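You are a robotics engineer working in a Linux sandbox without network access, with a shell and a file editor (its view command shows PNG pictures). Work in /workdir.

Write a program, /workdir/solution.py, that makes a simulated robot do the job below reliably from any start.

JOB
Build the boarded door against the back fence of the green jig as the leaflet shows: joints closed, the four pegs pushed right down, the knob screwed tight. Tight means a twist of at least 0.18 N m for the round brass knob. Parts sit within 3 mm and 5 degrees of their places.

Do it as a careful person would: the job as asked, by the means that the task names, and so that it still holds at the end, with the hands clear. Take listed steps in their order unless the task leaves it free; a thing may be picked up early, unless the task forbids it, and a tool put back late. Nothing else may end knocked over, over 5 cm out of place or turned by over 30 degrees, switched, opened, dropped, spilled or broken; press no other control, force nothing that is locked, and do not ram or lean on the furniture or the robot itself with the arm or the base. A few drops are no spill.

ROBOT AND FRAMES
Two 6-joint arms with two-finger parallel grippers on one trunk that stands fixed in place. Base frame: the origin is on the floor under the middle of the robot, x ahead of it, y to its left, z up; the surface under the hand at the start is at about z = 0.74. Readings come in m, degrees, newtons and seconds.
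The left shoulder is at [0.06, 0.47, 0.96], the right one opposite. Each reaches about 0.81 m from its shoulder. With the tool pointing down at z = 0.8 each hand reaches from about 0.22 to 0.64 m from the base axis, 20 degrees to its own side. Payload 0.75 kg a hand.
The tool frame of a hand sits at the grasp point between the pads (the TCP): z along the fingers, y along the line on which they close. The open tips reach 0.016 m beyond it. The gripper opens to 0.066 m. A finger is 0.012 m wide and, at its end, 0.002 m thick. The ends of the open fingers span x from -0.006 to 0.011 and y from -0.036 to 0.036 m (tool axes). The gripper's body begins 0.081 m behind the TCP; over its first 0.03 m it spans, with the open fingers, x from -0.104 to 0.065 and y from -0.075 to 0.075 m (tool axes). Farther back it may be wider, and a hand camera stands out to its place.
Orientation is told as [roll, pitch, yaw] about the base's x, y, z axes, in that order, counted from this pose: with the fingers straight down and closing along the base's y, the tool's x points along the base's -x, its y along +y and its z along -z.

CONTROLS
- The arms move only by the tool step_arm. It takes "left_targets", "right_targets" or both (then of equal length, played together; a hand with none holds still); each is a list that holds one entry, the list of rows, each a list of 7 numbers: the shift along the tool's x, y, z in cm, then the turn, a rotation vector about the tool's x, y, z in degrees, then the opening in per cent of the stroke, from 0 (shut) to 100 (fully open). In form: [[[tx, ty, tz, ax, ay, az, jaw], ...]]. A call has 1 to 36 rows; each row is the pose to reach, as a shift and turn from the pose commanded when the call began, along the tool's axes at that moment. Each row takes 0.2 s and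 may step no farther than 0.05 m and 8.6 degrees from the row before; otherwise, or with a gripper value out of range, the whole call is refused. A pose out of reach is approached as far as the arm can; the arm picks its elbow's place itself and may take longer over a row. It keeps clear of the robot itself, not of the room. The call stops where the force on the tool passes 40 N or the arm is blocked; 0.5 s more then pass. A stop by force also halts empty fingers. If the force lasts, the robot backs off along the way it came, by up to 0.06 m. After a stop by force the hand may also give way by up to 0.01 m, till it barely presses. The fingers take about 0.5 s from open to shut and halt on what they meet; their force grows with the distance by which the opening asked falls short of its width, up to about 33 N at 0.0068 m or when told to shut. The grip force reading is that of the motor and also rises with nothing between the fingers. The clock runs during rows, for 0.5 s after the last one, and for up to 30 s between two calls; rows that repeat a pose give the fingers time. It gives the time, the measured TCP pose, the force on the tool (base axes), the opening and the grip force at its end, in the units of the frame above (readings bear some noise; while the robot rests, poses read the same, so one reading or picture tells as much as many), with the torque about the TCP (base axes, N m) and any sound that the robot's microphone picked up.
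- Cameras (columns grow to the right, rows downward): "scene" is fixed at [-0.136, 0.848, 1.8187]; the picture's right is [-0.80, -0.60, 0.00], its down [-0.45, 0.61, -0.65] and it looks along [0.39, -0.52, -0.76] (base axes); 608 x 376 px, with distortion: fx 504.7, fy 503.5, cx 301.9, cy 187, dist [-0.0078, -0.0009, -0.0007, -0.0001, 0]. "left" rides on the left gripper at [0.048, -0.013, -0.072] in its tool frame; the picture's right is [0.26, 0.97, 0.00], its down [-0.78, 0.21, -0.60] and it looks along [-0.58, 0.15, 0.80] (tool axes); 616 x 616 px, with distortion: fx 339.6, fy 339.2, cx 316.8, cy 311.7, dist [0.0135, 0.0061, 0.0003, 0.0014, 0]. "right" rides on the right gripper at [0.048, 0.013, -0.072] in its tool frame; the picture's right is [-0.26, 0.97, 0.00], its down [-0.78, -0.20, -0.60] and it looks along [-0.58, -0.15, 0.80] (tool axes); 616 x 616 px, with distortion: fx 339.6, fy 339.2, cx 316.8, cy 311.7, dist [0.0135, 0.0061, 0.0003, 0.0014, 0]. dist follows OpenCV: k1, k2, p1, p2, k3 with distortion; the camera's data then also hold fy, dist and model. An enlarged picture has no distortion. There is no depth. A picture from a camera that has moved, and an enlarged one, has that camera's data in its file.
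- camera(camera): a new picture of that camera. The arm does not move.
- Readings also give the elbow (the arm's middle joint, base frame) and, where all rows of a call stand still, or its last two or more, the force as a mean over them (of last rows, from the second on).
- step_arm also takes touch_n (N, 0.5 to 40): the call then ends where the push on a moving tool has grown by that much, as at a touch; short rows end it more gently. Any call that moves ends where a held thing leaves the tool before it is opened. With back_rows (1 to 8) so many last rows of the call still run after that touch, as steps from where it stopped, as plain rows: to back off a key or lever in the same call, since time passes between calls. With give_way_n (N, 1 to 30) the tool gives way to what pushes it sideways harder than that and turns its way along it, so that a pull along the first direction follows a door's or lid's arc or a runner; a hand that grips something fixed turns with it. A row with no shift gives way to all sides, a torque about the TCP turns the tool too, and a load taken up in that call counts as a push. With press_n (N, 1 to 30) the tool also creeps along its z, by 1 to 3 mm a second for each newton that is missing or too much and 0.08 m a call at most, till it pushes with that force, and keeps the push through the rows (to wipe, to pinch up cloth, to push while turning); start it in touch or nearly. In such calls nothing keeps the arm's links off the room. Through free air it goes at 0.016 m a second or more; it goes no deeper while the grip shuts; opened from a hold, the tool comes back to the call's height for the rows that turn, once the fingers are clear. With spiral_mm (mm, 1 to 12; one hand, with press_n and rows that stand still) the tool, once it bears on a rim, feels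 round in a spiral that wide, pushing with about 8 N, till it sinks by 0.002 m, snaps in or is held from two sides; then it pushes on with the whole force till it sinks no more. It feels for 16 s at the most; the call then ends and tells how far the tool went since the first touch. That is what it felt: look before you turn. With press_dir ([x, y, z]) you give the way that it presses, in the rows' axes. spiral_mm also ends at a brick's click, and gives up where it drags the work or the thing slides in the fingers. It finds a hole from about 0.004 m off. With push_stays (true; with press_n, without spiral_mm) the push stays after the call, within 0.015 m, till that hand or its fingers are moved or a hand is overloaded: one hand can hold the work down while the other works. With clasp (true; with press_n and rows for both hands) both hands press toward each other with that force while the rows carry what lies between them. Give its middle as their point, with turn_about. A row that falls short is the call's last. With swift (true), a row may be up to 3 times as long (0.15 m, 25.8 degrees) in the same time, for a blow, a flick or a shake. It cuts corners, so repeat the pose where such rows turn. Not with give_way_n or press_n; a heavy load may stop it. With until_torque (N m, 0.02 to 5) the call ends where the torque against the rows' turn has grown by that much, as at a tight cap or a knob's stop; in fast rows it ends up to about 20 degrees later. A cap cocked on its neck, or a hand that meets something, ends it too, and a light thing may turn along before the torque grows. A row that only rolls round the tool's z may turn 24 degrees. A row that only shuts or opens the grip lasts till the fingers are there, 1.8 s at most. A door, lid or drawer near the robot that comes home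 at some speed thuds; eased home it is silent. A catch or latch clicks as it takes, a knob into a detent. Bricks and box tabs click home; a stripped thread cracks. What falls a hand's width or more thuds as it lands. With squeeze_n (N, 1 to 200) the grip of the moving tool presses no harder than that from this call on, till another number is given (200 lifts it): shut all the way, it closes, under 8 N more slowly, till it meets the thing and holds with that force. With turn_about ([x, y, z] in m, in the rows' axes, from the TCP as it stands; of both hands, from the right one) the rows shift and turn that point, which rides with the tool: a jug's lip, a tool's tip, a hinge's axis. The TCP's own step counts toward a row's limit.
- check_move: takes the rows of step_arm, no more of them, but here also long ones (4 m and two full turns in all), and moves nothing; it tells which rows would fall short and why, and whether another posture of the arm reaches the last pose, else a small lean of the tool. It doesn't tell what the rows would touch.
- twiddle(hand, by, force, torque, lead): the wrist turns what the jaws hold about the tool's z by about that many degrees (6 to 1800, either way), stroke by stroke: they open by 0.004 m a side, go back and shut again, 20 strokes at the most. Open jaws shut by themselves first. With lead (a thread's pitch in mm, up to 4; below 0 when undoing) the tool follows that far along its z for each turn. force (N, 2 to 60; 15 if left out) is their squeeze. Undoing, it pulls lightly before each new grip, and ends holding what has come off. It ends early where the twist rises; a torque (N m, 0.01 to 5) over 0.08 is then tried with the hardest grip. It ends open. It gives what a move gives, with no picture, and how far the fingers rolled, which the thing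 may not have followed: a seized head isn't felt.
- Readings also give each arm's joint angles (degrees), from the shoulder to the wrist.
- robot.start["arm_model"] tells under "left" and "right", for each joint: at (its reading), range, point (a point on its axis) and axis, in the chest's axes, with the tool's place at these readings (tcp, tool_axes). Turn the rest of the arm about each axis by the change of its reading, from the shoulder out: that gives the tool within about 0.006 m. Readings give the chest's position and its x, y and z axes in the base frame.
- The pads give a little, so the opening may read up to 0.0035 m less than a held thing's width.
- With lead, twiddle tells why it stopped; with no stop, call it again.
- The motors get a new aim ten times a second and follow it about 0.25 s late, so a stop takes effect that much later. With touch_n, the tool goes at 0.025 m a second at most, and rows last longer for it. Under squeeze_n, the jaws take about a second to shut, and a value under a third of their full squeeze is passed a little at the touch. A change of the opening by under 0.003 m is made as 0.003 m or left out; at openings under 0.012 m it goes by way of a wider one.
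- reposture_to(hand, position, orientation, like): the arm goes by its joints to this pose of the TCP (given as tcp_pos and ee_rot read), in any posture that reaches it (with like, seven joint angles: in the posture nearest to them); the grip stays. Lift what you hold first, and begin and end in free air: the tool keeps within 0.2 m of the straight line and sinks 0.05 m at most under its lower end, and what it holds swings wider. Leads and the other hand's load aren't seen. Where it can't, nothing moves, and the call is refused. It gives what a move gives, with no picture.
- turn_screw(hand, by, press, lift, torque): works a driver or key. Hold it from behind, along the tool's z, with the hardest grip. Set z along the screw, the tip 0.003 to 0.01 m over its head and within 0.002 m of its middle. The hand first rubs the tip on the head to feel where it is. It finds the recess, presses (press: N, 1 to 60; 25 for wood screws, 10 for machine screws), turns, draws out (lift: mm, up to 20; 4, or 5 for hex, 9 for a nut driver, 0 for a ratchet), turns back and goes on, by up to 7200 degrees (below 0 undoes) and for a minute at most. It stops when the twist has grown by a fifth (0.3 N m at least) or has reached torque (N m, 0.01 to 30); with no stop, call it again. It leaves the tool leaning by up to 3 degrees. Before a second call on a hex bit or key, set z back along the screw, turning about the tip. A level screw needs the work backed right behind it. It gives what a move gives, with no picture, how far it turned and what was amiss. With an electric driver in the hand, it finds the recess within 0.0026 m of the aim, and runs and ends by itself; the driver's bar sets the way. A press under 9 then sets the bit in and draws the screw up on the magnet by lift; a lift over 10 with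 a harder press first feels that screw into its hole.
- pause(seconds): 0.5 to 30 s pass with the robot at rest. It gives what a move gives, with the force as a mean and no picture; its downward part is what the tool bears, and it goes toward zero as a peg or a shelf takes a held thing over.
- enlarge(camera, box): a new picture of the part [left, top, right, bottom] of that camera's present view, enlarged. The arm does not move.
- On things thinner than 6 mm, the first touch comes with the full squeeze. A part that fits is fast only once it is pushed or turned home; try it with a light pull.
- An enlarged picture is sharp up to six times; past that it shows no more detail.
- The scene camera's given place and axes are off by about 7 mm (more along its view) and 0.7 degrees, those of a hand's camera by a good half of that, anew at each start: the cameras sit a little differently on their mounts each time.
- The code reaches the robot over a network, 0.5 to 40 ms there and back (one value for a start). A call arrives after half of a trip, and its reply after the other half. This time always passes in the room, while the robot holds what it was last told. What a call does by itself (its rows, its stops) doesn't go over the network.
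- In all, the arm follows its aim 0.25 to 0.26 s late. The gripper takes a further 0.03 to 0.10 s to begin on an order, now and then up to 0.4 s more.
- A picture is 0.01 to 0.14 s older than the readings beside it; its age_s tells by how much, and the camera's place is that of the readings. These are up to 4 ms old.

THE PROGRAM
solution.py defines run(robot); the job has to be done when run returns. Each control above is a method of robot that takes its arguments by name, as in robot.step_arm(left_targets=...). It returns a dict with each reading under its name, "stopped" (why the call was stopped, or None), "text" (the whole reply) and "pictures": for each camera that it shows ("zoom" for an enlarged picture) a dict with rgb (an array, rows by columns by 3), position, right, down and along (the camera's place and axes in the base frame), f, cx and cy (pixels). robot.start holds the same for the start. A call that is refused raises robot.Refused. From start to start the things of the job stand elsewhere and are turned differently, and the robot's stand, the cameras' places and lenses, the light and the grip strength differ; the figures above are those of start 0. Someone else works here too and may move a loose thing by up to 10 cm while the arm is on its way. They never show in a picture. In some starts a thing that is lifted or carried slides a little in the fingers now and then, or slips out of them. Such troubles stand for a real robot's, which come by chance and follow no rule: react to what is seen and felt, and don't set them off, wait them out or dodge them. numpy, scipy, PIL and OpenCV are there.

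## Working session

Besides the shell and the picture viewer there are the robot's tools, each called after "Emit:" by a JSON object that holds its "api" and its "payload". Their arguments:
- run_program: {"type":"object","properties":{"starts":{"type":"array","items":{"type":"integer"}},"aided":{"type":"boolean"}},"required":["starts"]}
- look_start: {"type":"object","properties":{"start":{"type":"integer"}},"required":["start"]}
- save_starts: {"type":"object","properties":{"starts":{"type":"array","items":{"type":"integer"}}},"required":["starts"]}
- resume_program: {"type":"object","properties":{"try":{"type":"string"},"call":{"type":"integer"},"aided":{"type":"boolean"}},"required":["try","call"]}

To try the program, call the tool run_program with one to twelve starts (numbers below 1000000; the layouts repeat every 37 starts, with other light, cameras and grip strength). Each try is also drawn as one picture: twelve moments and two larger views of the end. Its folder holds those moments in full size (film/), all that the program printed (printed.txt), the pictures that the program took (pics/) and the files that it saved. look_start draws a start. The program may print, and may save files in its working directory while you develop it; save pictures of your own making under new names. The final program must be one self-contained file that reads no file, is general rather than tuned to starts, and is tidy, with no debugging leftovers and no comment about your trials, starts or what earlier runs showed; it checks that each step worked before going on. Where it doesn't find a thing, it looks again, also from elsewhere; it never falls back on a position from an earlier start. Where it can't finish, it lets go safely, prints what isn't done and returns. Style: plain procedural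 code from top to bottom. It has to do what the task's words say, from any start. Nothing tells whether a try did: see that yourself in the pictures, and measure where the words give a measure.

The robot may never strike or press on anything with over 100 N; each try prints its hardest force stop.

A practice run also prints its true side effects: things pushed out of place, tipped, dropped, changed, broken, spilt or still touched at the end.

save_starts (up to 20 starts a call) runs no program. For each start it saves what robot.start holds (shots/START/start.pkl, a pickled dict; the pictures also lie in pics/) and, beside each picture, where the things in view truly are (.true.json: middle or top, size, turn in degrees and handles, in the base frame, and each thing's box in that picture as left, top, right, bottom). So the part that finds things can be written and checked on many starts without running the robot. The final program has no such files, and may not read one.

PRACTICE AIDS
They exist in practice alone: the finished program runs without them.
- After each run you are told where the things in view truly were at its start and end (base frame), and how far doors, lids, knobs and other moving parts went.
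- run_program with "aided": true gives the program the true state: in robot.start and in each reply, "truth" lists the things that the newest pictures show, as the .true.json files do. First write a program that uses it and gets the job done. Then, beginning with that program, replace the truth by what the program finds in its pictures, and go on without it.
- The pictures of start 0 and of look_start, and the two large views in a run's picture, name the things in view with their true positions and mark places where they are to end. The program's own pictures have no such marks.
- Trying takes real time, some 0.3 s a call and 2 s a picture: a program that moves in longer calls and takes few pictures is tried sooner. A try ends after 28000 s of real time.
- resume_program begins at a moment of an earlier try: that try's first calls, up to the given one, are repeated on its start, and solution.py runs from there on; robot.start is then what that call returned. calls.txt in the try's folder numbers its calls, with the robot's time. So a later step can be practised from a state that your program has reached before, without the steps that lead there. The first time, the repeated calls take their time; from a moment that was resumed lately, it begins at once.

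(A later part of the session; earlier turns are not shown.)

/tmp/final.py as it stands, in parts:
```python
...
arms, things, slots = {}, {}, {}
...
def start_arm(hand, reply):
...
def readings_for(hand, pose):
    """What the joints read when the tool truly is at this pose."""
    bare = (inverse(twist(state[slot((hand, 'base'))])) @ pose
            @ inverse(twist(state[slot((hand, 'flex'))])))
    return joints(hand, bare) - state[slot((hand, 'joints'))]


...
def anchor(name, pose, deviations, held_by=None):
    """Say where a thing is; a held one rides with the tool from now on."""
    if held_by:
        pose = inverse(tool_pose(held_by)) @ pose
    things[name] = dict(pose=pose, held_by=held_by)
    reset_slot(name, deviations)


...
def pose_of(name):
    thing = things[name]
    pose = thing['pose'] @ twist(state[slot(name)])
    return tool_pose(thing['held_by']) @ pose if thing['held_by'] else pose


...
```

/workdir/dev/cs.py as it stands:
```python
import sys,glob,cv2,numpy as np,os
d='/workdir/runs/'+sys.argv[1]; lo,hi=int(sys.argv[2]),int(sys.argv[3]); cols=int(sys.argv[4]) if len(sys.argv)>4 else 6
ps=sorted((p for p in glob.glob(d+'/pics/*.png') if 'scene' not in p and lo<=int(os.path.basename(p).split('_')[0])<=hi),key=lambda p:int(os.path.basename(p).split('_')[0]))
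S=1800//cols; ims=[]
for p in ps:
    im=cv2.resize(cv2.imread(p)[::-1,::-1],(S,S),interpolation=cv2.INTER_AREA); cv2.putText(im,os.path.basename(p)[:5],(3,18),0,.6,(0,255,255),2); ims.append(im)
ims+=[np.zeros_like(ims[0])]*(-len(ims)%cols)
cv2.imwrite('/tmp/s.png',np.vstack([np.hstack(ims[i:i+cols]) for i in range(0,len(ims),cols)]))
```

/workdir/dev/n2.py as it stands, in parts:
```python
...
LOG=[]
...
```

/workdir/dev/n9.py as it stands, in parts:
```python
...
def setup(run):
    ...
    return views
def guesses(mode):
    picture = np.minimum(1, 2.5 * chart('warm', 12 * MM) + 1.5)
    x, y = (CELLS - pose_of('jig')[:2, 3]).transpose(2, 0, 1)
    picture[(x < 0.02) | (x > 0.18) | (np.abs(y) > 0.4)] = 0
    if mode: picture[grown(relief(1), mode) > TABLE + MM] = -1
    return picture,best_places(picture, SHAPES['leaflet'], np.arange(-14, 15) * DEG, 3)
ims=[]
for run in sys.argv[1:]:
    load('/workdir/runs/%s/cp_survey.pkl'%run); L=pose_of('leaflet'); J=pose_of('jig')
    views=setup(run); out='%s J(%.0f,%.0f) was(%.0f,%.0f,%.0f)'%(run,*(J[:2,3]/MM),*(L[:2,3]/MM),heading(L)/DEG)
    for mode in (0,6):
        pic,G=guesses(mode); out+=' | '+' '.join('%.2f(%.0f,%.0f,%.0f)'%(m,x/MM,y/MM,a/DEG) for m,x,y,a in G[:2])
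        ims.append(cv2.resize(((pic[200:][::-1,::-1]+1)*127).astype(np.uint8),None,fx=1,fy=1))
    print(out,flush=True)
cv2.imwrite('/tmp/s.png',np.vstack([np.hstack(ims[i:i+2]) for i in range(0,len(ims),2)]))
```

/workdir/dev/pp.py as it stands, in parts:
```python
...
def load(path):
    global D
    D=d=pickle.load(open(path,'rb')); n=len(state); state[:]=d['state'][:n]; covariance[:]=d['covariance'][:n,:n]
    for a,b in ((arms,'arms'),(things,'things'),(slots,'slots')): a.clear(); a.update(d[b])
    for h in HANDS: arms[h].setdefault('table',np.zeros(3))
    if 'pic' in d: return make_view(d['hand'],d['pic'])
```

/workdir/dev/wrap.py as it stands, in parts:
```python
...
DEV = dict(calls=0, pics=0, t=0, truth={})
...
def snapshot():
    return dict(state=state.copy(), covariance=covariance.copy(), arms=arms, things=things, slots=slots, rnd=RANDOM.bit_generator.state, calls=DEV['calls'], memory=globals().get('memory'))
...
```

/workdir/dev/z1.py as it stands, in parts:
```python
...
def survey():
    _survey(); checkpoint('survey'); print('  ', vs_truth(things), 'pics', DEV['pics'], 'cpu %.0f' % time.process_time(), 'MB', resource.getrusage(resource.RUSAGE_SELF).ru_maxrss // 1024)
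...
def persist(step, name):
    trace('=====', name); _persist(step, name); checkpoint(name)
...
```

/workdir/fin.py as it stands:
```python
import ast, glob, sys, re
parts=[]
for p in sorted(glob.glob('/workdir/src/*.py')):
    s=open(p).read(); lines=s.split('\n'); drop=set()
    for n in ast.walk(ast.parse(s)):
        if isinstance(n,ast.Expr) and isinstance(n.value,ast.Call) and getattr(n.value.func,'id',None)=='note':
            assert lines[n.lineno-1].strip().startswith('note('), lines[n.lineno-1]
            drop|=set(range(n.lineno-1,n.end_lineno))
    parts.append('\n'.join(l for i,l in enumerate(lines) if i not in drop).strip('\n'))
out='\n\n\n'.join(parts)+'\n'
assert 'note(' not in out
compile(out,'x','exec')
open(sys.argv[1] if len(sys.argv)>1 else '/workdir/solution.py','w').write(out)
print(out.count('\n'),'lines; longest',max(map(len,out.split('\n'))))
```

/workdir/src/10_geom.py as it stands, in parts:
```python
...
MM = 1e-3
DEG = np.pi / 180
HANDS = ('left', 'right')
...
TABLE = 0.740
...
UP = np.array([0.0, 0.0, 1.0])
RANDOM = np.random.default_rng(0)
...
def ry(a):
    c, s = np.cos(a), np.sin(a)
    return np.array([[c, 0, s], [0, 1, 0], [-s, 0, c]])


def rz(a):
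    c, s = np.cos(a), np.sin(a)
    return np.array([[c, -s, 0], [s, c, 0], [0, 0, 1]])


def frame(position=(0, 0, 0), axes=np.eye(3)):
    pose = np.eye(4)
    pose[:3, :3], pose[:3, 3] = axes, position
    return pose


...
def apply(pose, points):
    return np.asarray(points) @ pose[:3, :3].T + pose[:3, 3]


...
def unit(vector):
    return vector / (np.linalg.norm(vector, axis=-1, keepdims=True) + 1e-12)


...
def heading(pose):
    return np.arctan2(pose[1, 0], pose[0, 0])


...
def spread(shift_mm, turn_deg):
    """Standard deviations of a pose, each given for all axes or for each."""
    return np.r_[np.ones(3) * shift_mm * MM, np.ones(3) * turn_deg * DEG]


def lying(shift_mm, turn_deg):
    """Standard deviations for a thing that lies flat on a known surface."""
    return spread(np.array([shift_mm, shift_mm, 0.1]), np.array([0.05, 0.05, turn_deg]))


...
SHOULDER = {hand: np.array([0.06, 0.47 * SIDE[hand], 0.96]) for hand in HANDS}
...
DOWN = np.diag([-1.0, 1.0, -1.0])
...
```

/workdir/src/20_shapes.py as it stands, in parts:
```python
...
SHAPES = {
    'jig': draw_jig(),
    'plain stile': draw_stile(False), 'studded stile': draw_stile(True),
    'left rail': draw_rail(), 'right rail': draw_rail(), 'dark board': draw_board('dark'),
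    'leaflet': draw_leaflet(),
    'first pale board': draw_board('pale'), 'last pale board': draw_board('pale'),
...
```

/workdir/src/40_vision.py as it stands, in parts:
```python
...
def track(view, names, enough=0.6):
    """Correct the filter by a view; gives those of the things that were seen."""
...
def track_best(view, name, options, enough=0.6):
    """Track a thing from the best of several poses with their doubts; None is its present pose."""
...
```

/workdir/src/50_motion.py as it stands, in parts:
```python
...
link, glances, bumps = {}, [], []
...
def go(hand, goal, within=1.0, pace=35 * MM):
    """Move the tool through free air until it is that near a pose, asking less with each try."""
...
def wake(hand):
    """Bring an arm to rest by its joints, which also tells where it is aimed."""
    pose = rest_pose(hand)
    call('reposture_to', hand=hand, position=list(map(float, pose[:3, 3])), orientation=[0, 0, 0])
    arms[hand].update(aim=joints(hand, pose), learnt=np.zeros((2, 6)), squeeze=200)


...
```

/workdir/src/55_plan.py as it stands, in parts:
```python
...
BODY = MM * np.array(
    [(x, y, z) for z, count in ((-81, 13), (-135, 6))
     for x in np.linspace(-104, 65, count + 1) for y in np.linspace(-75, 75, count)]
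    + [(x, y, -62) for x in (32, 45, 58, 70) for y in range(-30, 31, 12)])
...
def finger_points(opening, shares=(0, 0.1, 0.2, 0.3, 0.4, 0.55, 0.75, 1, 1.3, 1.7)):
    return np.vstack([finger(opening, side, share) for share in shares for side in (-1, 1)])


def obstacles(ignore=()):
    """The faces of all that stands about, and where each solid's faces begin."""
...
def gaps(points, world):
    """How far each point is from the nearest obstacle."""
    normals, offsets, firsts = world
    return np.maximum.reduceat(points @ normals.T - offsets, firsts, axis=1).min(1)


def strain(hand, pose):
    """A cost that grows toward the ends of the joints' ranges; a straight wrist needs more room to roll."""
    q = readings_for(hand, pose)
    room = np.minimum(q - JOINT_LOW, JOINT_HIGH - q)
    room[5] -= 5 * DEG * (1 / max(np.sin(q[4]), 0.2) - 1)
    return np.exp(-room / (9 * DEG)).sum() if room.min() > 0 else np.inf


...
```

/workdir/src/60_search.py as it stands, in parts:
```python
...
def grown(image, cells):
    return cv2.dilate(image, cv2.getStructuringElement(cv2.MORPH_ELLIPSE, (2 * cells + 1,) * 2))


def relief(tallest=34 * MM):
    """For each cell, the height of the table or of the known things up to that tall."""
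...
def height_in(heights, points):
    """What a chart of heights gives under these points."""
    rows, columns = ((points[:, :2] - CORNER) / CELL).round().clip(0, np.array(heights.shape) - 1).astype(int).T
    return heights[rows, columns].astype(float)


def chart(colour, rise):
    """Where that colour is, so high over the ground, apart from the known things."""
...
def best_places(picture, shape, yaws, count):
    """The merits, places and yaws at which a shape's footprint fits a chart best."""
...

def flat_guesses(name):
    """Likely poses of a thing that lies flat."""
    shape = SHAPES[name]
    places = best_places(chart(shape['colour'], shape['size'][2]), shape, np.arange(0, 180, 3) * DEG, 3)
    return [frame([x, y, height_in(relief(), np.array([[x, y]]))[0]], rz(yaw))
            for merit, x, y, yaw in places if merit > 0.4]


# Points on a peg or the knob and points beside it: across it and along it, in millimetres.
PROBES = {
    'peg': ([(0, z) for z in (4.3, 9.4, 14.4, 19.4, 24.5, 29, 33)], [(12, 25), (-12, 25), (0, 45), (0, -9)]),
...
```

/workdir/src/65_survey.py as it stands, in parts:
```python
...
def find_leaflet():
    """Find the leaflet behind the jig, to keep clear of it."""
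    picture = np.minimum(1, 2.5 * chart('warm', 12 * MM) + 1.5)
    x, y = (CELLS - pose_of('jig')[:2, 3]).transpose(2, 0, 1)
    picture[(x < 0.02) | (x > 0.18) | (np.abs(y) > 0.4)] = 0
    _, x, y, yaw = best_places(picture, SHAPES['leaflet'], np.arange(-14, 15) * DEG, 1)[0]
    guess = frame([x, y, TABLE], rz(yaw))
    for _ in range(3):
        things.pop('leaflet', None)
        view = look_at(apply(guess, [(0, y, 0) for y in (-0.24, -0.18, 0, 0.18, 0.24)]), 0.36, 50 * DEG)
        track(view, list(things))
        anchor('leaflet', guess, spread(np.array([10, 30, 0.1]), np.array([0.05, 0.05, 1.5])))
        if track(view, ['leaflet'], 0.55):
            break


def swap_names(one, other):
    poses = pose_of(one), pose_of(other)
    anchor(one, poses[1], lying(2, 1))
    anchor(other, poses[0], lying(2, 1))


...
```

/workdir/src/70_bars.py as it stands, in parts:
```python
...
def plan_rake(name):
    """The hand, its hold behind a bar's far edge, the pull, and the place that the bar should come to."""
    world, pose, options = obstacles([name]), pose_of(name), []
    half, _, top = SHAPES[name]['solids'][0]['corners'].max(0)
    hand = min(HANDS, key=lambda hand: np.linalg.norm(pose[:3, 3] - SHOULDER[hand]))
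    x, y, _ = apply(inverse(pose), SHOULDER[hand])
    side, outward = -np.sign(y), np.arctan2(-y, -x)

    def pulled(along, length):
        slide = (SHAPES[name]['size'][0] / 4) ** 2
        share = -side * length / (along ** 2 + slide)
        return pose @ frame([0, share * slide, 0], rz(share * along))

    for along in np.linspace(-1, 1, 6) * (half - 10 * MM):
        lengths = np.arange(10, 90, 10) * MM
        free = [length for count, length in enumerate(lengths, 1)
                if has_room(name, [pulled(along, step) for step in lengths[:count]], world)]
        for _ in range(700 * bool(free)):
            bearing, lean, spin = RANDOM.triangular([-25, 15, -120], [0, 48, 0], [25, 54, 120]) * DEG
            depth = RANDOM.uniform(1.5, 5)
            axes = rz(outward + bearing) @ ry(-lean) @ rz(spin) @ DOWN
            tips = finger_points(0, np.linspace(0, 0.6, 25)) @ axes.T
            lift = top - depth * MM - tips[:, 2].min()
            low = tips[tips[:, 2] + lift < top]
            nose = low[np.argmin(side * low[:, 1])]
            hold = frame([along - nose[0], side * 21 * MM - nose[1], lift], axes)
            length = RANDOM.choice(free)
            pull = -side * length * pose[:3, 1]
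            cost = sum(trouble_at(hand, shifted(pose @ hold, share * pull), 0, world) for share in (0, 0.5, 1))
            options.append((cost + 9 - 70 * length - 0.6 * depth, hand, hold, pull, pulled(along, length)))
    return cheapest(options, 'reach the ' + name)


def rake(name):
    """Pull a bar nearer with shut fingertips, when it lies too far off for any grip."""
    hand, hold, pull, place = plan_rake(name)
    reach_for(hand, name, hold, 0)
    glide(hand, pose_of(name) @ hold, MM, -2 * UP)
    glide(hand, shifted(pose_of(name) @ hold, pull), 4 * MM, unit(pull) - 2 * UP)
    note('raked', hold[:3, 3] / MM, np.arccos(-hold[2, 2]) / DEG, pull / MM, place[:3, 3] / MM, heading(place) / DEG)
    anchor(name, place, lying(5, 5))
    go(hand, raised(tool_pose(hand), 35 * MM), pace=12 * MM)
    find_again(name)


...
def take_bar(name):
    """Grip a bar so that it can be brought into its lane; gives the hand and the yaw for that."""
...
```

View /tmp/s.png

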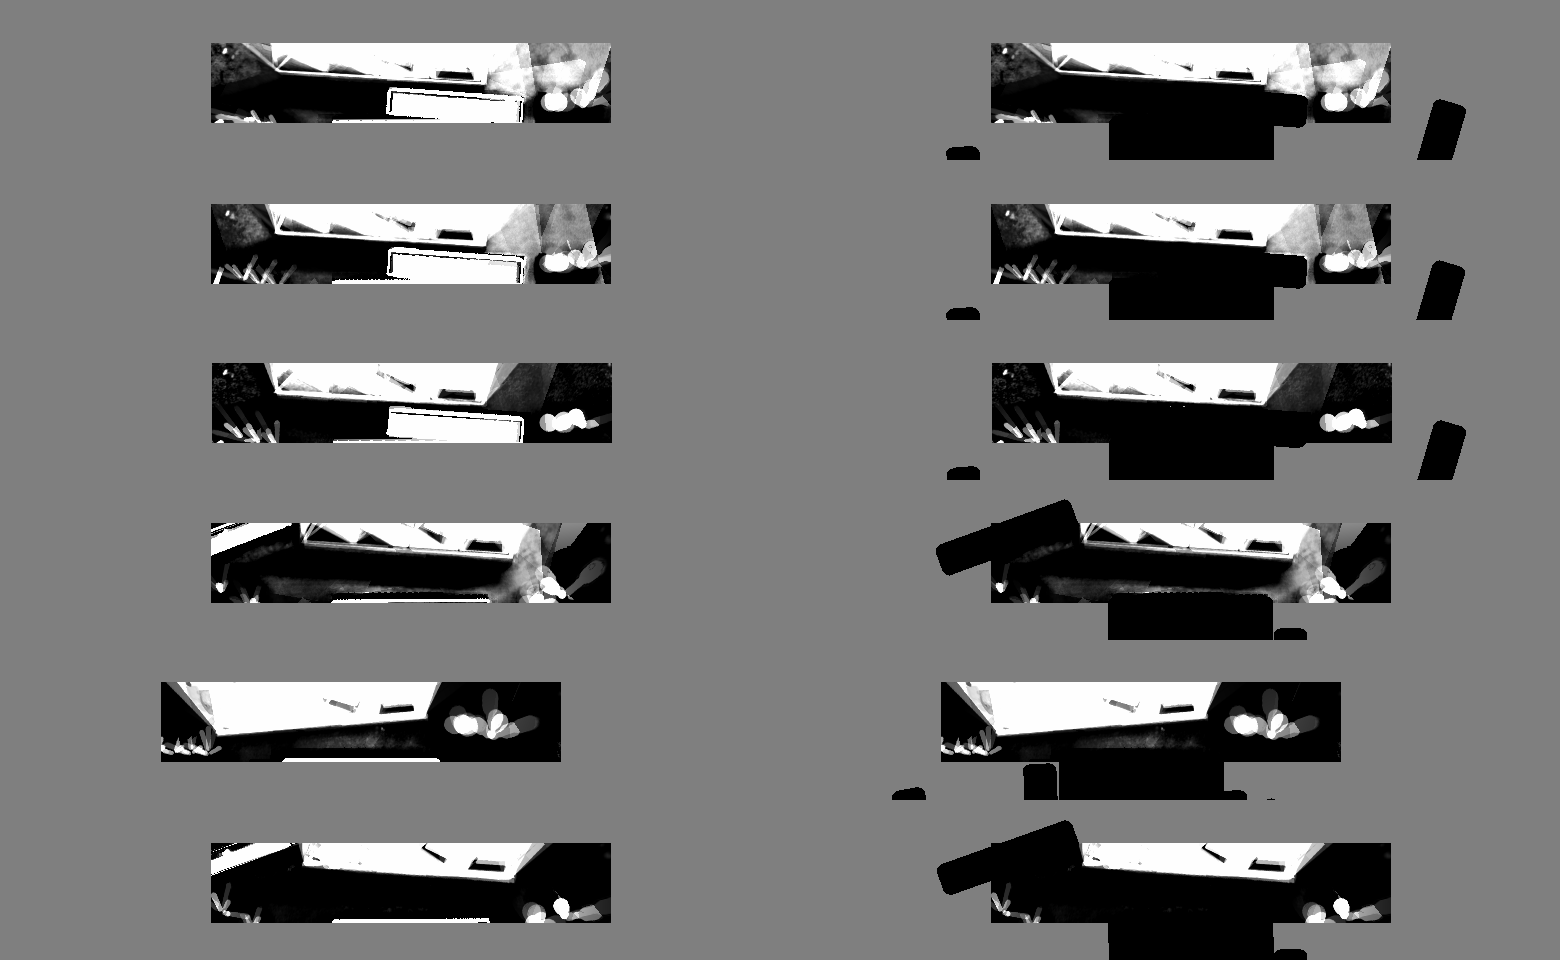

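```bash
cd /workdir; export OMP_NUM_THREADS=1; python3 - <<'E'
p='src/65_survey.py'; s=open(p).read()
a=s.index("    _, x, y, yaw = best_places(picture, SHAPES['leaflet']"); b=s.index("def swap_names")
s=s[:a]+'''    picture[grown(relief(1), 6) > TABLE + MM] = -1
    guesses = [(frame([x, y, TABLE], rz(yaw)), spread(np.array([10, 30, 0.1]), np.array([0.05, 0.05, 1.5])))
               for _, x, y, yaw in best_places(picture, SHAPES['leaflet'], np.arange(-14, 15) * DEG, 6)]
    for guess, _ in guesses[:4]:
        things.pop('leaflet', None)
        view = look_at(apply(guess, [(0, y, 0) for y in (-0.24, -0.18, 0, 0.18, 0.24)]), 0.36, 50 * DEG)
        track(view, list(things))
        anchor('leaflet', *guesses[0])
        if track_best(view, 'leaflet', guesses):
            break


'''+s[b:]
open(p,'w').write(s)
E
cat dev/lib.py; python3 - <<'E'
s=open('/workdir/dev/n9.py').read()
s=s[:s.index("def guesses(mode)")]+'''
for run in sys.argv[1:]:
    load('/workdir/runs/%s/cp_survey.pkl'%run); L=pose_of('leaflet')
    views=setup(run); n=[0]; t=time.time()
    def look_at(*a,**k): n[0]+=1; return views[min(n[0]-1,2)]
    _m=measure; F=[]
    def measure(v,names):
        f=_m(v,names)
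        if names==['leaflet']: F.append('%.2f'%f['found'][0])
        return f
    find_leaflet(); measure=_m; P=pose_of('leaflet')
    print('%s was(%.0f,%.0f,%.0f) now(%.0f,%.0f,%.0f) looks %d'%(run,*(L[:2,3]/MM),heading(L)/DEG,*(P[:2,3]/MM),heading(P)/DEG,n[0]),*F,'%.0fs'%(time.time()-t),flush=True)
'''
open('/workdir/dev/n10.py','w').write(s)
E
(timeout 500 python3 dev/n10.py 053_start70 053_start144 053_start107 053_start55 040_start74 040_start92 040_start76 > /tmp/a.txt &  timeout 500 python3 dev/n10.py 040_start81 040_start82 040_start87 040_start89 040_start91 039_start38 039_start40 > /tmp/b.txt; wait); cat /tmp/a.txt /tmp/b.txt
```

```text
import glob,pickle,sys,time,os
for _f in sorted(glob.glob('/workdir/src/*.py')): exec(compile(open(_f).read(),_f,'exec'))
np.set_printoptions(precision=2,suppress=True,linewidth=170)
def overlay(view,names=None,scale=1.5,mask=True):
    im=cv2.resize(view['rgb'].clip(0,255).astype(np.uint8),None,fx=scale,fy=scale,interpolation=cv2.INTER_CUBIC)
    for n in names or things:
        C=inverse(camera_of(view))@pose_of(n)
        _,px,_,_=visible_edges(view,SHAPES[n],C,scene_in(view,things))
        for u,v in (px+.5)*scale-.5: cv2.circle(im,(int(u*16),int(v*16)),10,(255,0,255),-1,cv2.LINE_AA,4)
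    if mask:
        cs,_=cv2.findContours(cv2.resize(view['clear'],None,fx=scale,fy=scale).astype(np.uint8),cv2.RETR_LIST,cv2.CHAIN_APPROX_NONE); cv2.drawContours(im,cs,-1,(0,255,255),1)
    return im[::-1,::-1]
def sheet(ims,cols,out,size=None):
    ims=[cv2.resize(np.ascontiguousarray(i),(size,size*i.shape[0]//i.shape[1]),interpolation=cv2.INTER_AREA) if size else i for i in ims]
    ims+= [np.zeros_like(ims[0])]*(-len(ims)%cols)
    cv2.imwrite(out,np.vstack([np.hstack(ims[i:i+cols]) for i in range(0,len(ims),cols)])[...,::-1])
def reset():
    state[:]=0; covariance[:]=0; arms.clear(); things.clear(); slots.clear()
def truth_poses(truth):
    out={}; pegs=list(PEGS)
    for t in truth:
        c=np.array(t['centre']); y=t['yaw']*DEG; n=t['name']; p=np.r_[c[:2],t['foot_top_z'][0]]
        if n=='plain stile': out[n]=frame(p,rz(y+np.pi))
        elif n=='studded stile': out[n]=frame(p,rz(y))
        elif n=='door rail': out['left rail' if 'left rail' not in out and (c[1]>0.05) else 'right rail']=frame(p,rz(y-np.pi/2))
        elif n=='dark door board': out['dark board']=frame(p,rz(y))
        elif n=='pale door board': out['first pale board' if c[1]>0.05 else 'last pale board']=frame(p,rz(y))
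        elif n in('peg block','knob block'): out[n]=frame(p,rz(y))
        elif n=='walnut peg' and t['tilt']==0: out[pegs.pop(0)]=frame(p)
        elif n=='brass knob rose' and 'rose' in SHAPES: out['rose']=frame(p)
        elif n=='round brass knob' and 'knob' in SHAPES: out['knob']=frame(p)
    return out
def all_truth(d):
    T={}
    for e in d['log']:
        for t in e['r'].get('truth',[]): T[(t['name'],tuple(t['centre']))]=t
    return list(T.values())
def load_view(e):
    h=e['h']; arms[h]['q']=joints(h,read_pose(e['r'],h)); arms[h]['opening']=e['r'][h+'_opening']; let_flex(h)
    return make_view(h,e['pic'])
class Plot:
    def __init__(s,x0,x1,y0,y1,dx,dy,W=800,H=600):
        s.r=(x0,x1,y0,y1); s.W,s.H=W,H; s.im=np.full((H,W,3),255,np.uint8)
        for x in np.arange(np.ceil(x0/dx)*dx,x1,dx): u,_=s.p(x,y0); cv2.line(s.im,(u,0),(u,H),(220,220,220)); cv2.putText(s.im,'%g'%round(x,3),(u,H-4),0,.4,(0,0,0))
        for y in np.arange(np.ceil(y0/dy)*dy,y1,dy): _,v=s.p(x0,y); cv2.line(s.im,(0,v),(W,v),(220,220,220)); cv2.putText(s.im,'%g'%round(y,3),(2,v),0,.4,(0,0,0))
    def p(s,x,y): x0,x1,y0,y1=s.r; return int((x-x0)/(x1-x0)*s.W),int((y1-y)/(y1-y0)*s.H)
    def dot(s,x,y,c=(0,0,0),r=2): cv2.circle(s.im,s.p(x,y),r,c,-1)

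def ab(n): return ''.join(w[0] for w in n.split())
_measure=measure
def measure(view,names):
    f=_measure(view,names); MEAS.append(' '.join(f"{ab(n)}:{x:.2f}" for n,x in zip(names,f['found']))+f" /{f['surprise']:.0f}"); return f
MEAS=[]
053_start70 was(624,-30,-14) now(712,31,-2) looks 1 0.49 0.47 0.62 0.43 0.49 0.49 3s
053_start144 was(618,-44,-13) now(704,40,-4) looks 1 0.90 2s
053_start107 was(705,41,-3) now(705,38,-3) looks 1 0.90 2s
053_start55 was(722,-19,-4) now(723,-18,-4) looks 1 0.93 2s
040_start74 was(695,157,5) now(696,158,5) looks 1 0.87 2s
040_start92 was(724,-18,-4) now(724,-18,-4) looks 1 0.79 0.79 0.79 0.77 0.79 0.44 3s
040_start76 was(620,-29,2) now(621,-29,2) looks 1 0.74 0.73 0.73 0.27 0.72 0.43 3s
040_start81 was(694,-66,7) now(695,-66,7) looks 1 0.81 0.80 0.81 0.81 0.80 0.80 3s
040_start82 was(652,26,7) now(653,27,7) looks 1 0.66 0.66 0.66 0.32 0.66 0.69 3s
040_start87 was(630,-84,-3) now(630,-82,-3) looks 1 0.83 0.83 0.83 0.84 0.29 0.83 4s
040_start89 was(680,-51,-1) now(681,-50,-1) looks 1 0.89 2s
040_start91 was(713,-22,4) now(713,-12,4) looks 1 0.55 0.83 0.54 0.84 0.83 0.30 4s
039_start38 was(691,6,-8) now(691,7,-8) looks 1 0.78 0.77 0.78 0.41 0.77 0.78 4s
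039_start40 was(654,56,-6) now(653,56,-6) looks 1 0.84 0.84 0.84 0.85 0.36 0.84 3s
```

```bash
cd /workdir; export OMP_NUM_THREADS=1; python3 - <<'E'
p='src/60_search.py'; s=open(p).read()
old=s[s.index("def flat_guesses"):s.index("# Points on a peg or the knob and points beside it")]
new='''def flat_guesses(name):
    """Likely poses of a thing that lies flat, other than those where its twin is known to lie."""
    shape = SHAPES[name]
    places = best_places(chart(shape['colour'], shape['size'][2]), shape, np.arange(0, 180, 3) * DEG, 3)
    twins = [pose_of(other)[:2, 3] for other in things if SHAPES[other]['colour'] == shape['colour']]
    return [frame([x, y, height_in(relief(), np.array([[x, y]]))[0]], rz(yaw)) for merit, x, y, yaw in places
            if merit > 0.4 and all(np.linalg.norm(twin - [x, y]) > 15 * MM for twin in twins)]


'''
s=s.replace(old,new); open(p,'w').write(s)
E
grep -n "colour=\|drawing('" src/20_shapes.py | head -20; grep -n "JOINT_LOW\|JOINT_HIGH\|JOINT_END\|SHOULDER =" src/[123]*.py; grep -n "^def forward" -B12 -A45 src/*.py | cut -d- -f3- | head -90
cat > dev/n11.py <<'E'
exec(open('/workdir/dev/lay.py').read())
load('/workdir/runs/053_start55/cp_survey.pkl'); W=obstacles(list(things))
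S=SHOULDER['left']
for spin in (0,90,180):
  for lean in (45,50,54,58,62,66,70):
    axes = ry(-lean*DEG) @ rz(spin*DEG) @ DOWN; tips=finger_points(0,np.linspace(0,.6,25))@axes.T; nose=tips[tips[:,2].argmin()]
    best=None
    for r in np.arange(.68,.8,.002):
        T=frame(np.array([S[0]+r,S[1],TABLE+18*MM])-nose,axes); s=strain('left',T)
        if s<2.5: best=(r,s,gaps(apply(T,BODY),W).min()/MM,readings_for('left',T)/DEG)
    if best: print(spin,lean,'r %.3f strain %.1f body %.0f'%best[:3],best[3].round())
E
timeout 100 python3 dev/n11.py
```

```text
14:def prism(outline, bottom, top, colour=None):
21:    return dict(normals=np.r_[normals, [UP, -UP]], offsets=offsets * MM, colour=colour,
61:    return dict(colour=colour, size=np.array(size) * MM, solids=solids,
73:    return drawing('wood', (260, 40, 20), solids, lines, [lathe([(3, 20), (3, 34), (2, 35)])] * studded)
87:    return drawing('wood', (180, 40, 20), solids, lines)
117:    return drawing('green', (285, 304, 15), solids, lines, pitch=4)
123:    return drawing('green', (length, width, 18), solids, block(body, 0, 18))
134:    return drawing('warm', (193, 420, 265), [wedge], lines, pitch=6)
151:PEG = drawing('dark', (10, 10, 36), [prism(circle(0, 0, 4.6, 8), 4, 35)], [],
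153:ROSE = drawing('brass', (32, 32, 5), [prism(circle(0, 0, 15.7), 0, 5)], loop(circle(0, 0, 3.3), 5),
155:KNOB = drawing('brass', (28, 28, 30),
src/10_geom.py:114:SHOULDER = {hand: np.array([0.06, 0.47 * SIDE[hand], 0.96]) for hand in HANDS}
src/10_geom.py:118:JOINT_LOW = np.array([-150, -90, 30, -100, 12, -170]) * DEG
src/10_geom.py:119:JOINT_HIGH = np.array([150, 67, 165, 100, 122, 170]) * DEG
src/10_geom.py:120:JOINT_END = 174.5 * DEG

SHOULDER = {hand: np.array([0.06, 0.47 * SIDE[hand], 0.96]) for hand in HANDS}
ELBOW = np.array([0.05955, 0, 0.3])
UPPER_ARM, FOREARM, WRIST = np.linalg.norm(ELBOW), 0.3, 0.1997
ELBOW_BEND = np.arctan2(ELBOW[0], ELBOW[2])
JOINT_LOW = np.array([-150, -90, 30, -100, 12, -170]) * DEG
JOINT_HIGH = np.array([150, 67, 165, 100, 122, 170]) * DEG
JOINT_END = 174.5 * DEG
STROKE = 66 * MM
DOWN = np.diag([-1.0, 1.0, -1.0])


src/10_geom.py:125:def forward(hand, q):
    axes = rz(q[0]) @ ry(q[1])
    point = SHOULDER[hand] + axes @ ELBOW
    axes = axes @ ry(q[2])
    point = point + FOREARM * axes[:, 2]
    axes = axes @ rz(q[3]) @ ry(q[4]) @ rz(q[5])
    return frame(point + WRIST * axes[:, 2], axes)


def joints(hand, pose):
    """Joint angles for a pose; the arm is straight for one out of reach."""
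    wrist = pose[:3, 3] - WRIST * pose[:3, 2] - SHOULDER[hand]
    reach = np.linalg.norm(wrist)
    squares = UPPER_ARM ** 2 - FOREARM ** 2 + reach ** 2
    lift = np.arccos(min(1, squares / (2 * UPPER_ARM * reach)))
    fold = np.arcsin(min(1, UPPER_ARM * np.sin(lift) / FOREARM))
    q0 = np.arctan2(wrist[1], wrist[0])
    q1 = np.arctan2(np.hypot(*wrist[:2]), wrist[2]) - lift - ELBOW_BEND
    q2 = lift + fold + ELBOW_BEND
    rest = (rz(q0) @ ry(q1 + q2)).T @ pose[:3, :3]
    return np.array([q0, q1, q2, np.arctan2(rest[1, 2], rest[0, 2]),
                     np.arccos(np.clip(rest[2, 2], -1, 1)),
                     np.arctan2(rest[2, 1], -rest[2, 0])])


def read_pose(reply, hand):
    turn = Rotation.from_euler('xyz', reply[hand + '_ee_rot'], degrees=True)
    return frame(reply[hand + '_tcp_pos'], turn.as_matrix() @ DOWN)


0 45 r 0.730 strain 1.6 body 30 [-1. 67. 44.  3. 21. -3.]
0 50 r 0.738 strain 2.0 body 21 [-1. 67. 47.  4. 13. -3.]
90 45 r 0.732 strain 1.5 body 35 [ -0.  67.  45.   2.  20. -91.]
90 50 r 0.740 strain 2.1 body 24 [ -0.  67.  48.   2.  13. -91.]
```

```bash
cd /workdir; export OMP_NUM_THREADS=1; grep -n "^def start_arm" -A22 src/*.py | cut -d- -f3-; python3 - <<'E'
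p='src/70_bars.py'; s=open(p).read()
def sub(a,b):
    global s
    assert s.count(a)==1,a; s=s.replace(a,b)
sub('''    """The hand, its hold behind a bar's far edge, the pull, and the place that the bar should come to."""''',
    '''    """The hand, its hold behind a bar's far edge or else on its top, the pull, and where the bar should go."""''')
sub('''        for _ in range(700 * bool(free)):
''','''        for hooked in [True, True, False] * (350 * bool(free)):
''')
sub('''            depth = RANDOM.uniform(1.5, 5)
''','''            depth, across = (RANDOM.uniform(1.5, 5), 21) if hooked else (0.1, RANDOM.uniform(-15, 10))
''')
sub("side * 21 * MM - nose[1]","side * across * MM - nose[1]")
sub('''            length = RANDOM.choice(free)
''','''            length = RANDOM.choice(free if hooked else free[:5])
''')
sub('''            options.append((cost + 9 - 70 * length - 0.6 * depth, hand, hold, pull, pulled(along, length)))
''','''            cost += 9 - 70 * length - 0.6 * depth + 2 * (not hooked)
            options.append((cost, hand, hold, pull, 2 if hooked else 6, pulled(along, length)))
''')
sub('''    hand, hold, pull, place = plan_rake(name)''','''    hand, hold, pull, press, place = plan_rake(name)''')
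sub('''MM, -2 * UP)''','''MM, -press * UP)''')
sub('''unit(pull) - 2 * UP)''','''unit(pull) * press / 2 - press * UP)''')
open(p,'w').write(s)
E
cat > dev/n12.py <<'E'
__name__='x'
exec(open('/workdir/dev/n2.py').read())
load('/workdir/runs/053_start55/cp_survey.pkl')
anchor('plain stile',frame([.818,.355,TABLE],rz(-82*DEG)),lying(1,1))
t=time.time()
h,hold,pull,press,place=plan_rake('plain stile'); print(hold[:3,3]/MM,np.arccos(-hold[2,2])/DEG,pull/MM,press,place[:3,3]/MM,heading(place)/DEG,readings_for(h,pose_of('plain stile')@hold)/DEG,time.time()-t)
try: take_bar('plain stile'); print('ok')
except Trouble as e: print(e)
print(LOG,time.time()-t)
E
timeout 400 python3 dev/n12.py; python3 - <<'E'
import pickle,glob
d=pickle.load(open(glob.glob('/workdir/shots/*/start.pkl')[0],'rb'))
print([ (j['at'],j['range']) for j in d['arm_model']['left']['joints']] if 'joints' in d['arm_model']['left'] else d['arm_model']['left'])
E
```

```text
src/30_filter.py:28:def start_arm(hand, reply):
    seen = reply['pictures'][hand]
    u, _, v = np.linalg.svd(np.c_[seen['right'], seen['down'], seen['along']])
    tool = read_pose(reply, hand)
    arms[hand] = dict(q=joints(hand, tool), flexed_at=joints(hand, tool),
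                      mount=inverse(tool) @ frame(seen['position'], u @ v),
                      opening=reply[hand + '_opening'], jaw=STROKE, table=np.zeros(3))
    reset_slot((hand, 'joints'), np.array([1.3, 1, 1.4, 3, 2.2, 2.6]) * DEG)
    reset_slot((hand, 'base'), spread(np.array([6, 3, 3]), 0.1))
    reset_slot((hand, 'camera'), spread(4, 0.4))
    reset_slot((hand, 'flex'), FLEX)


def let_flex(hand):
    """Forget as much of the flex as the arm's travel since then warrants."""
    arm, part = arms[hand], slot((hand, 'flex'))
    travel = np.linalg.norm((arm['q'] - arm['flexed_at']) * [1, 1, 1, .5, .5, .3])
    keep = np.exp(-travel / (50 * DEG))
    arm['flexed_at'] = arm['q']
    state[part] *= keep
    covariance[part] *= keep
    covariance[:, part] *= keep
    loosen((hand, 'flex'), FLEX * np.sqrt(1 - keep ** 2))
[-120.39  -19.2    37.32] 44.09055252649539 [-29.71  -4.18  -0.  ] 6 [811.26 354.05 740.  ] -70.92537953035725 [ -2.12  66.43  44.12  11.03  22.68 -26.87] 5.4790215492248535
ok
['RAKEl(-129,44)', '->(811,354,740)', 'RAKEl(-124,42)', '->(801,350,740)', 'l(-118,12,11)', '->(674,438,740)', 'l(-44,7,-0)', '->(396,26,752)', 'r(-15,8,-0)'] 25.45085883140564
{'at': [50.3, 7.94, 0.0, 81.62, 0.02, 91.74, 50.03], 'range': [[-175.0, 175.0], [-104.0, 70.0], [0.0, 0.0], [2.0, 178.0], [-175.0, 175.0], [-105.0, 126.0], [-175.0, 175.0]], 'point': [[0.06, 0.47, -0.048], [0.06, 0.47, 0.0], [0.06, 0.47, 0.0], [0.1242, 0.3927, 0.2889], [0.2519, 0.2389, 0.2904], [0.3158, 0.1619, 0.2912], [0.3142, 0.1637, 0.1865]], 'axis': [[0.0, 0.0, -1.0], [0.7694, 0.6388, 0.0], [0.0, 0.0, 0.0], [0.7694, 0.6388, 0.0], [-0.6388, 0.7694, -0.0076], [0.7694, 0.6388, -0.0003], [0.0148, -0.0173, 0.9997]], 'slides': [False, False, False, False, False, False, False], 'tcp': [0.3129, 0.1654, 0.0915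], 'tool_axes': [[-0.9999, 0.0038, 0.0141], [0.0041, 0.9998, 0.0172], [-0.014, 0.0173, -0.9998]]}
```

```bash
cd /workdir; cat > dev/z7.py <<'E'

def run(robot):
    link['robot'] = robot; DEV['limit'] = 330
    for hand in HANDS: start_arm(hand, robot.camera(camera=hand))
    try:
        for hand in HANDS: wake(hand)
        survey()
        d = snapshot(); d['recent'] = glances[-3:]; pickle.dump(d, open('cp_survey.pkl', 'wb')); print('survey', DEV['calls'])
        name = 'plain stile'
        print(pose_of(name)[:3, 3] / MM, heading(pose_of(name)) / DEG, 'leaflet' in things)
        _find_again = globals()['find_again']
        def find_again(name): _find_again(name); print(DEV['calls'], pose_of(name)[:3, 3] / MM, heading(pose_of(name)) / DEG)
        globals()['find_again'] = find_again
        persist(take_bar, name); print('taken', DEV['calls'])
    except (Trouble, RuntimeError) as t: print(t)
E
./mk z7
```

```text
(no output)
```

Emit:
{"api": "resume_program", "payload": {"try": "052_start55", "call": 129}}

```text
start 55: the program crashed; ended at 367 s after 1 calls; force stops 0; side effects: none; picture: runs/054_start55/film.png
truly, at the start (base frame, m): plain stile middle [0.748, 0.34, 0.75], turned 109.0 degrees; studded stile middle [0.42, -0.22, 0.758], turned -1.0 degrees; door rail middle [0.359, 0.166, 0.75], turned 72.0 degrees; door rail middle [0.382, -0.297, 0.75], turned 81.0 degrees; pale door board middle [0.445, 0.314, 0.748], turned 168.0 degrees; dark door board middle [0.425, 0.443, 0.748], turned 6.0 degrees; pale door board middle [0.419, -0.458, 0.748], turned 118.0 degrees; walnut peg middle [0.563, 0.433, 0.758], turned -39.0 degrees; walnut peg middle [0.638, 0.352, 0.764], turned -95.0 degrees; walnut peg middle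 [0.607, 0.292, 0.756], turned 136.0 degrees; walnut peg middle [0.487, 0.227, 0.758], turned 26.0 degrees; brass knob rose middle [0.603, -0.277, 0.768], turned -68.0 degrees; round brass knob middle [0.626, -0.332, 0.781], turned -68.0 degrees; knob block middle [0.614, -0.305, 0.755], turned -68.0 degrees
truly, at the end (base frame, m): plain stile middle [0.82, 0.351, 0.75], turned 98.0 degrees; studded stile middle [0.42, -0.22, 0.758], turned -1.0 degrees; door rail middle [0.359, 0.166, 0.75], turned 72.0 degrees; door rail middle [0.382, -0.297, 0.75], turned 81.0 degrees; pale door board middle [0.445, 0.314, 0.748], turned 168.0 degrees; dark door board middle [0.425, 0.443, 0.748], turned 6.0 degrees; pale door board middle [0.419, -0.458, 0.748], turned 118.0 degrees; walnut peg middle [0.563, 0.433, 0.758], turned -39.0 degrees; walnut peg middle [0.638, 0.352, 0.764], turned -95.0 degrees; walnut peg middle [0.607, 0.292, 0.756], turned 136.0 degrees; brass knob rose middle [0.603, -0.277, 0.768], turned -68.0 degrees; round brass knob middle [0.626, -0.332, 0.781], turned -68.0 degrees; short lattice strip middle [0.465, -0.714, 0.758], turned 0.0 degrees; short lattice strip middle [0.465, -0.748, 0.758], turned 0.0 degrees; strip rack middle [0.465, -0.765, 0.747], turned -90.0 degrees; knob block middle [0.614, -0.305, 0.755], turned -68.0 degrees
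Traceback (most recent call last):
  File "solution.py", line 2640, in run
    for hand in HANDS: start_arm(hand, robot.camera(camera=hand))
                       ~~~~~~~~~^^^^^^^^^^^^^^^^^^^^^^^^^^^^^^^^^
  File "solution.py", line 353, in start_arm
    tool = read_pose(reply, hand)
  File "solution.py", line 151, in read_pose
    turn = Rotation.from_euler('xyz', reply[hand + '_ee_rot'], degrees=True)
                                      ~~~~~^^^^^^^^^^^^^^^^^^
KeyError: 'left_ee_rot'
```

```bash
cd /workdir; sed -i 's/start_arm(hand, robot.camera(camera=hand))/start_arm(hand, dict(robot.pause(seconds=0.5), pictures=robot.camera(camera=hand)["pictures"]))/' dev/z7.py; ./mk z7
```

```text
(no output)
```

Emit:
{"api": "resume_program", "payload": {"try": "052_start55", "call": 129}}

```text
start 55: the program ran to its end; ended at 1248 s after 335 calls; force stops 0; side effects: none; picture: runs/055_start55/film.png
truly, at the start (base frame, m): plain stile middle [0.748, 0.34, 0.75], turned 109.0 degrees; studded stile middle [0.42, -0.22, 0.758], turned -1.0 degrees; door rail middle [0.359, 0.166, 0.75], turned 72.0 degrees; door rail middle [0.382, -0.297, 0.75], turned 81.0 degrees; pale door board middle [0.445, 0.314, 0.748], turned 168.0 degrees; dark door board middle [0.425, 0.443, 0.748], turned 6.0 degrees; pale door board middle [0.419, -0.458, 0.748], turned 118.0 degrees; walnut peg middle [0.563, 0.433, 0.758], turned -39.0 degrees; walnut peg middle [0.638, 0.352, 0.764], turned -95.0 degrees; walnut peg middle [0.607, 0.292, 0.756], turned 136.0 degrees; walnut peg middle [0.487, 0.227, 0.758], turned 26.0 degrees; brass knob rose middle [0.603, -0.277, 0.768], turned -68.0 degrees; round brass knob middle [0.626, -0.332, 0.781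], turned -68.0 degrees; knob block middle [0.614, -0.305, 0.755], turned -68.0 degrees
truly, at the end (base frame, m): plain stile middle [0.794, 0.347, 0.76], turned 96.0 degrees; studded stile middle [0.42, -0.22, 0.758], turned -1.0 degrees; door rail middle [0.382, -0.297, 0.75], turned 81.0 degrees; pale door board middle [0.445, 0.314, 0.748], turned 168.0 degrees; dark door board middle [0.425, 0.443, 0.748], turned 6.0 degrees; pale door board middle [0.419, -0.458, 0.748], turned 118.0 degrees; walnut peg middle [0.563, 0.433, 0.758], turned -39.0 degrees; walnut peg middle [0.638, 0.352, 0.764], turned -95.0 degrees; walnut peg middle [0.607, 0.292, 0.756], turned 136.0 degrees; brass knob rose middle [0.603, -0.277, 0.768], turned -68.0 degrees; round brass knob middle [0.626, -0.332, 0.781], turned -68.0 degrees; peg block middle [0.637, 0.335, 0.749], turned -95.0 degrees; short lattice strip middle [0.465, -0.714, 0.758], turned 0.0 degrees; short lattice strip middle [0.465, -0.748, 0.758], turned 0.0 degrees; leaflet middle [0.817, -0.029, 0.873], turned -94.0 degrees; strip rack middle [0.465, -0.765, 0.747], turned -90.0 degrees
survey 121
[820.  356.9 740. ] -81.15957215125623 True
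138 [818.4 354.4 740. ] -81.32131606843312
154 [818.8 354.5 740. ] -81.32452285211482
171 [818.2 356.1 740. ] -81.73075028522805
189 [817.7 355.1 740. ] -82.1802939632278
215 [781.4 349.5 759.5] 97.03087230813928
The plain stile takes another try: no way to take the plain stile.
235 [784.1 348.4 757.3] 96.47522101127666
The plain stile takes another try: no way to lay the plain stile over.
253 [783.2 350.1 759.6] 96.32983594957666
The plain stile takes another try: no way to lay the plain stile over.
272 [783.1 352.3 759.2] 96.58019046808955
The plain stile takes another try: no way to lay the plain stile over.
293 [802.2 352.7 759.5] 96.49828378843017
The plain stile takes another try: no way to lay the plain stile over.
315 [802.3 351.7 760.3] 97.13394640522958
The plain stile takes another try: no way to lay the plain stile over.
too many calls
```

```bash
cd /workdir; grep -B5 -A1 "# raked" runs/055_start55/trace.txt | cut -c1-170 | grep -v "   v"; python3 dev/cs.py 055_start55 330 440 6 2>/dev/null; ls runs/055_start55/o0*.jpg | sed 's/.*o0//;s/.jpg//' | tr '\n' ' '
```

```text
c127 t738 glide left [780.  464.9 795.4] miss [ 0.1  0.7 -0.8] 0.4 F [-10.3  -1.    3. ] o 0.0
c128 t740 glide left [784.2 470.9 776.7] miss [-0.5 -0.9  2.2] 0.4 F [-9.3 -1.2  3.2] o 0.0
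c129 t741 glide left [784.2 470.9 776.7] miss [ 1.4 -0.1  1.9] 0.3 F [-9.2 -1.5  4.3] o 0.0
c130 t742 glide left [784.2 470.9 776.7] miss [-0.1 -0.2  1.8] 0.2 F [8.6 1.2 1.9] o 0.0
c132 t748 glide left [734.8 463.2 776.7] miss [ -8.5  -3.8 -17. ] 1.9 F [ 8.3 -0.2 -4.3] o 0.0
c132 t748 # raked [-120.2  -18.3   36.8] 47.2 [-49.4  -7.7  -0.1] [808.8 355.2 739.9] -62.7
c133 t750 glide left [726.4 459.4 794.7] miss [0.3 0.4 2. ] 0.3 F [ 7.1 -0.5 -5.6] o 0.0
--
c144 t780 glide left [775.1 456.1 791.7] miss [-0.4 -0.7 -0.3] 0.3 F [-10.4   1.7   2.6] o 0.0
c145 t782 glide left [781.6 466.1 775.6] miss [ 0.4 -0.3  1.7] 0.5 F [-10.3   0.5   4. ] o 0.0
c146 t783 glide left [781.6 466.1 775.6] miss [ 1.  -0.5  0.5] 0.4 F [-1.1  0.4 10. ] o 0.0
c148 t789 glide left [742.1 460.  775.6] miss [ -8.7  -3.1 -17.8] 2.0 F [ 8.  -0.8 -4.1] o 0.0
c148 t789 # raked [-113.9  -21.7   35.6] 45.9 [-39.5  -6.   -0. ] [809.4 353.  740. ] -66.6
c149 t791 glide left [733.4 456.9 792.8] miss [ 0.2 -0.5  1.5] 0.2 F [ 9.6 -1.2 -3.5] o 0.0
--
c160 t817 glide left [784.7 477.3 796.8] miss [-0.7 -0.2 -0.4] 0.2 F [-10.   -1.8   2.8] o 0.0
c161 t818 glide left [784.3 473.7 777.1] miss [0.4 0.7 1.9] 0.2 F [-9.1 -1.2  5.3] o 0.0
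c162 t819 glide left [784.3 473.7 777.1] miss [0.9 0.6 1.6] 0.3 F [-8.5 -0.3  5.2] o 0.0
c163 t820 glide left [784.3 473.7 777.1] miss [1.4 0.5 0.9] 0.5 F [-2.1 -1.4 12. ] o 0.0
c165 t828 glide left [734.9 466.1 777.1] miss [ -8.2  -3.6 -17.2] 2.0 F [ 6.2  0.8 -4.7] o 0.0
c165 t828 # raked [-122.6  -17.9   37. ] 47.6 [-49.4  -7.5  -0. ] [807.5 352.7 740. ] -62.9
c166 t829 glide left [726.7 462.5 794.9] miss [0.4 0.4 2.5] 0.2 F [ 7.   1.9 -4.8] o 0.0
--
c178 t856 glide left [784.3 475.8 776.7] miss [ 0.9 -1.2  2. ] 0.4 F [-8.  -1.8  5.1] o 0.0
c179 t857 glide left [784.3 475.8 776.7] miss [1.1 2.  1.5] 0.5 F [2.3 1.  4.1] o 0.0
c180 t858 glide left [784.3 475.8 776.7] miss [1.2 0.1 2.3] 0.3 F [ 5.5 -0.2 -0.1] o 0.0
c181 t860 glide left [784.3 475.8 776.7] miss [0.6 0.8 1. ] 0.3 F [4.4 1.  6.3] o 0.0
c183 t868 glide left [734.8 468.6 776.6] miss [ -8.   -2.1 -17.2] 2.0 F [ 7.9  0.9 -4.2] o 0.0
c183 t868 # raked [-124.5  -17.8   36.5] 50.4 [-49.5  -7.2  -0. ] [807.  354.5 740. ] -63.3
c184 t870 glide left [726.8 466.5 794.4] miss [-0.3  0.6  0.5] 0.4 F [ 5.5  0.8 -5.9] o 0.0
--
c194 t895 glide left [783.5 485.3 794.8] miss [-1.8 -0.4 -2.1] 0.4 F [-11.5  -0.4   2.9] o 0.0
c195 t896 glide left [783.5 485.3 794.8] miss [ 0.1  1.1 -0.7] 0.3 F [-3.8 -0.2  1.3] o 0.0
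c196 t898 glide left [787.8 477.9 776.8] miss [-0.2 -0.2  1.7] 0.2 F [-11.7   1.6   3.8] o 0.0
c197 t899 glide left [787.8 477.9 776.8] miss [ 1.4 -0.   0.9] 0.5 F [-7.2  0.3 12.5] o 0.0
c199 t904 glide left [758.  473.8 776.7] miss [ -8.1  -3.8 -17.8] 2.1 F [10.5  1.  -4. ] o 0.0
c199 t904 # raked [-124.   -14.7   36.7] 45.4 [-29.7  -4.1  -0. ] [811.  354.1 740. ] -71.1
c200 t906 glide left [749.9 470.  793.9] miss [-0.8 -0.4  1.7] 0.3 F [ 6.8 -1.5 -3.4] o 0.0
004 006 010 014 016 019 022 025 029 033 035 038 040 042 045 047 050 054 057 059 062 066 070 072 075 078 080 083 085 087 089 092 094 096 100 102 104 107 114 116 118 121 126 138 143 154 159 171 175 189 193 204 206 210 213 215 226 228 230 232 235 246 249 251 253 263 265 267 269 272 283 286 288 290 293 305 307 309 313 315 326 328 330 
```

```bash
cd /workdir; cp src_bak10/70_bars.py src/70_bars.py; diff -r src src_bak10; cp -r src src_bak11; python3 fin.py; python3 dev/lint.py solution.py
```

```text
diff -r src/60_search.py src_bak10/60_search.py
143c143
<     """Likely poses of a thing that lies flat, other than those where its twin is known to lie."""
---
>     """Likely poses of a thing that lies flat."""
146,148c146,147
<     twins = [pose_of(other)[:2, 3] for other in things if SHAPES[other]['colour'] == shape['colour']]
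<     return [frame([x, y, height_in(relief(), np.array([[x, y]]))[0]], rz(yaw)) for merit, x, y, yaw in places
<             if merit > 0.4 and all(np.linalg.norm(twin - [x, y]) > 15 * MM for twin in twins)]
---
>     return [frame([x, y, height_in(relief(), np.array([[x, y]]))[0]], rz(yaw))
>             for merit, x, y, yaw in places if merit > 0.4]
diff -r src/65_survey.py src_bak10/65_survey.py
27,30c27,29
<     picture[grown(relief(1), 6) > TABLE + MM] = -1
<     guesses = [(frame([x, y, TABLE], rz(yaw)), spread(np.array([10, 30, 0.1]), np.array([0.05, 0.05, 1.5])))
<                for _, x, y, yaw in best_places(picture, SHAPES['leaflet'], np.arange(-14, 15) * DEG, 6)]
<     for guess, _ in guesses[:4]:
---
>     _, x, y, yaw = best_places(picture, SHAPES['leaflet'], np.arange(-14, 15) * DEG, 1)[0]
>     guess = frame([x, y, TABLE], rz(yaw))
>     for _ in range(3):
34,35c33,34
<         anchor('leaflet', *guesses[0])
<         if track_best(view, 'leaflet', guesses):
---
>         anchor('leaflet', guess, spread(np.array([10, 30, 0.1]), np.array([0.05, 0.05, 1.5])))
>         if track(view, ['leaflet'], 0.55):
2509 lines; longest 118
unused top: ['run']
```

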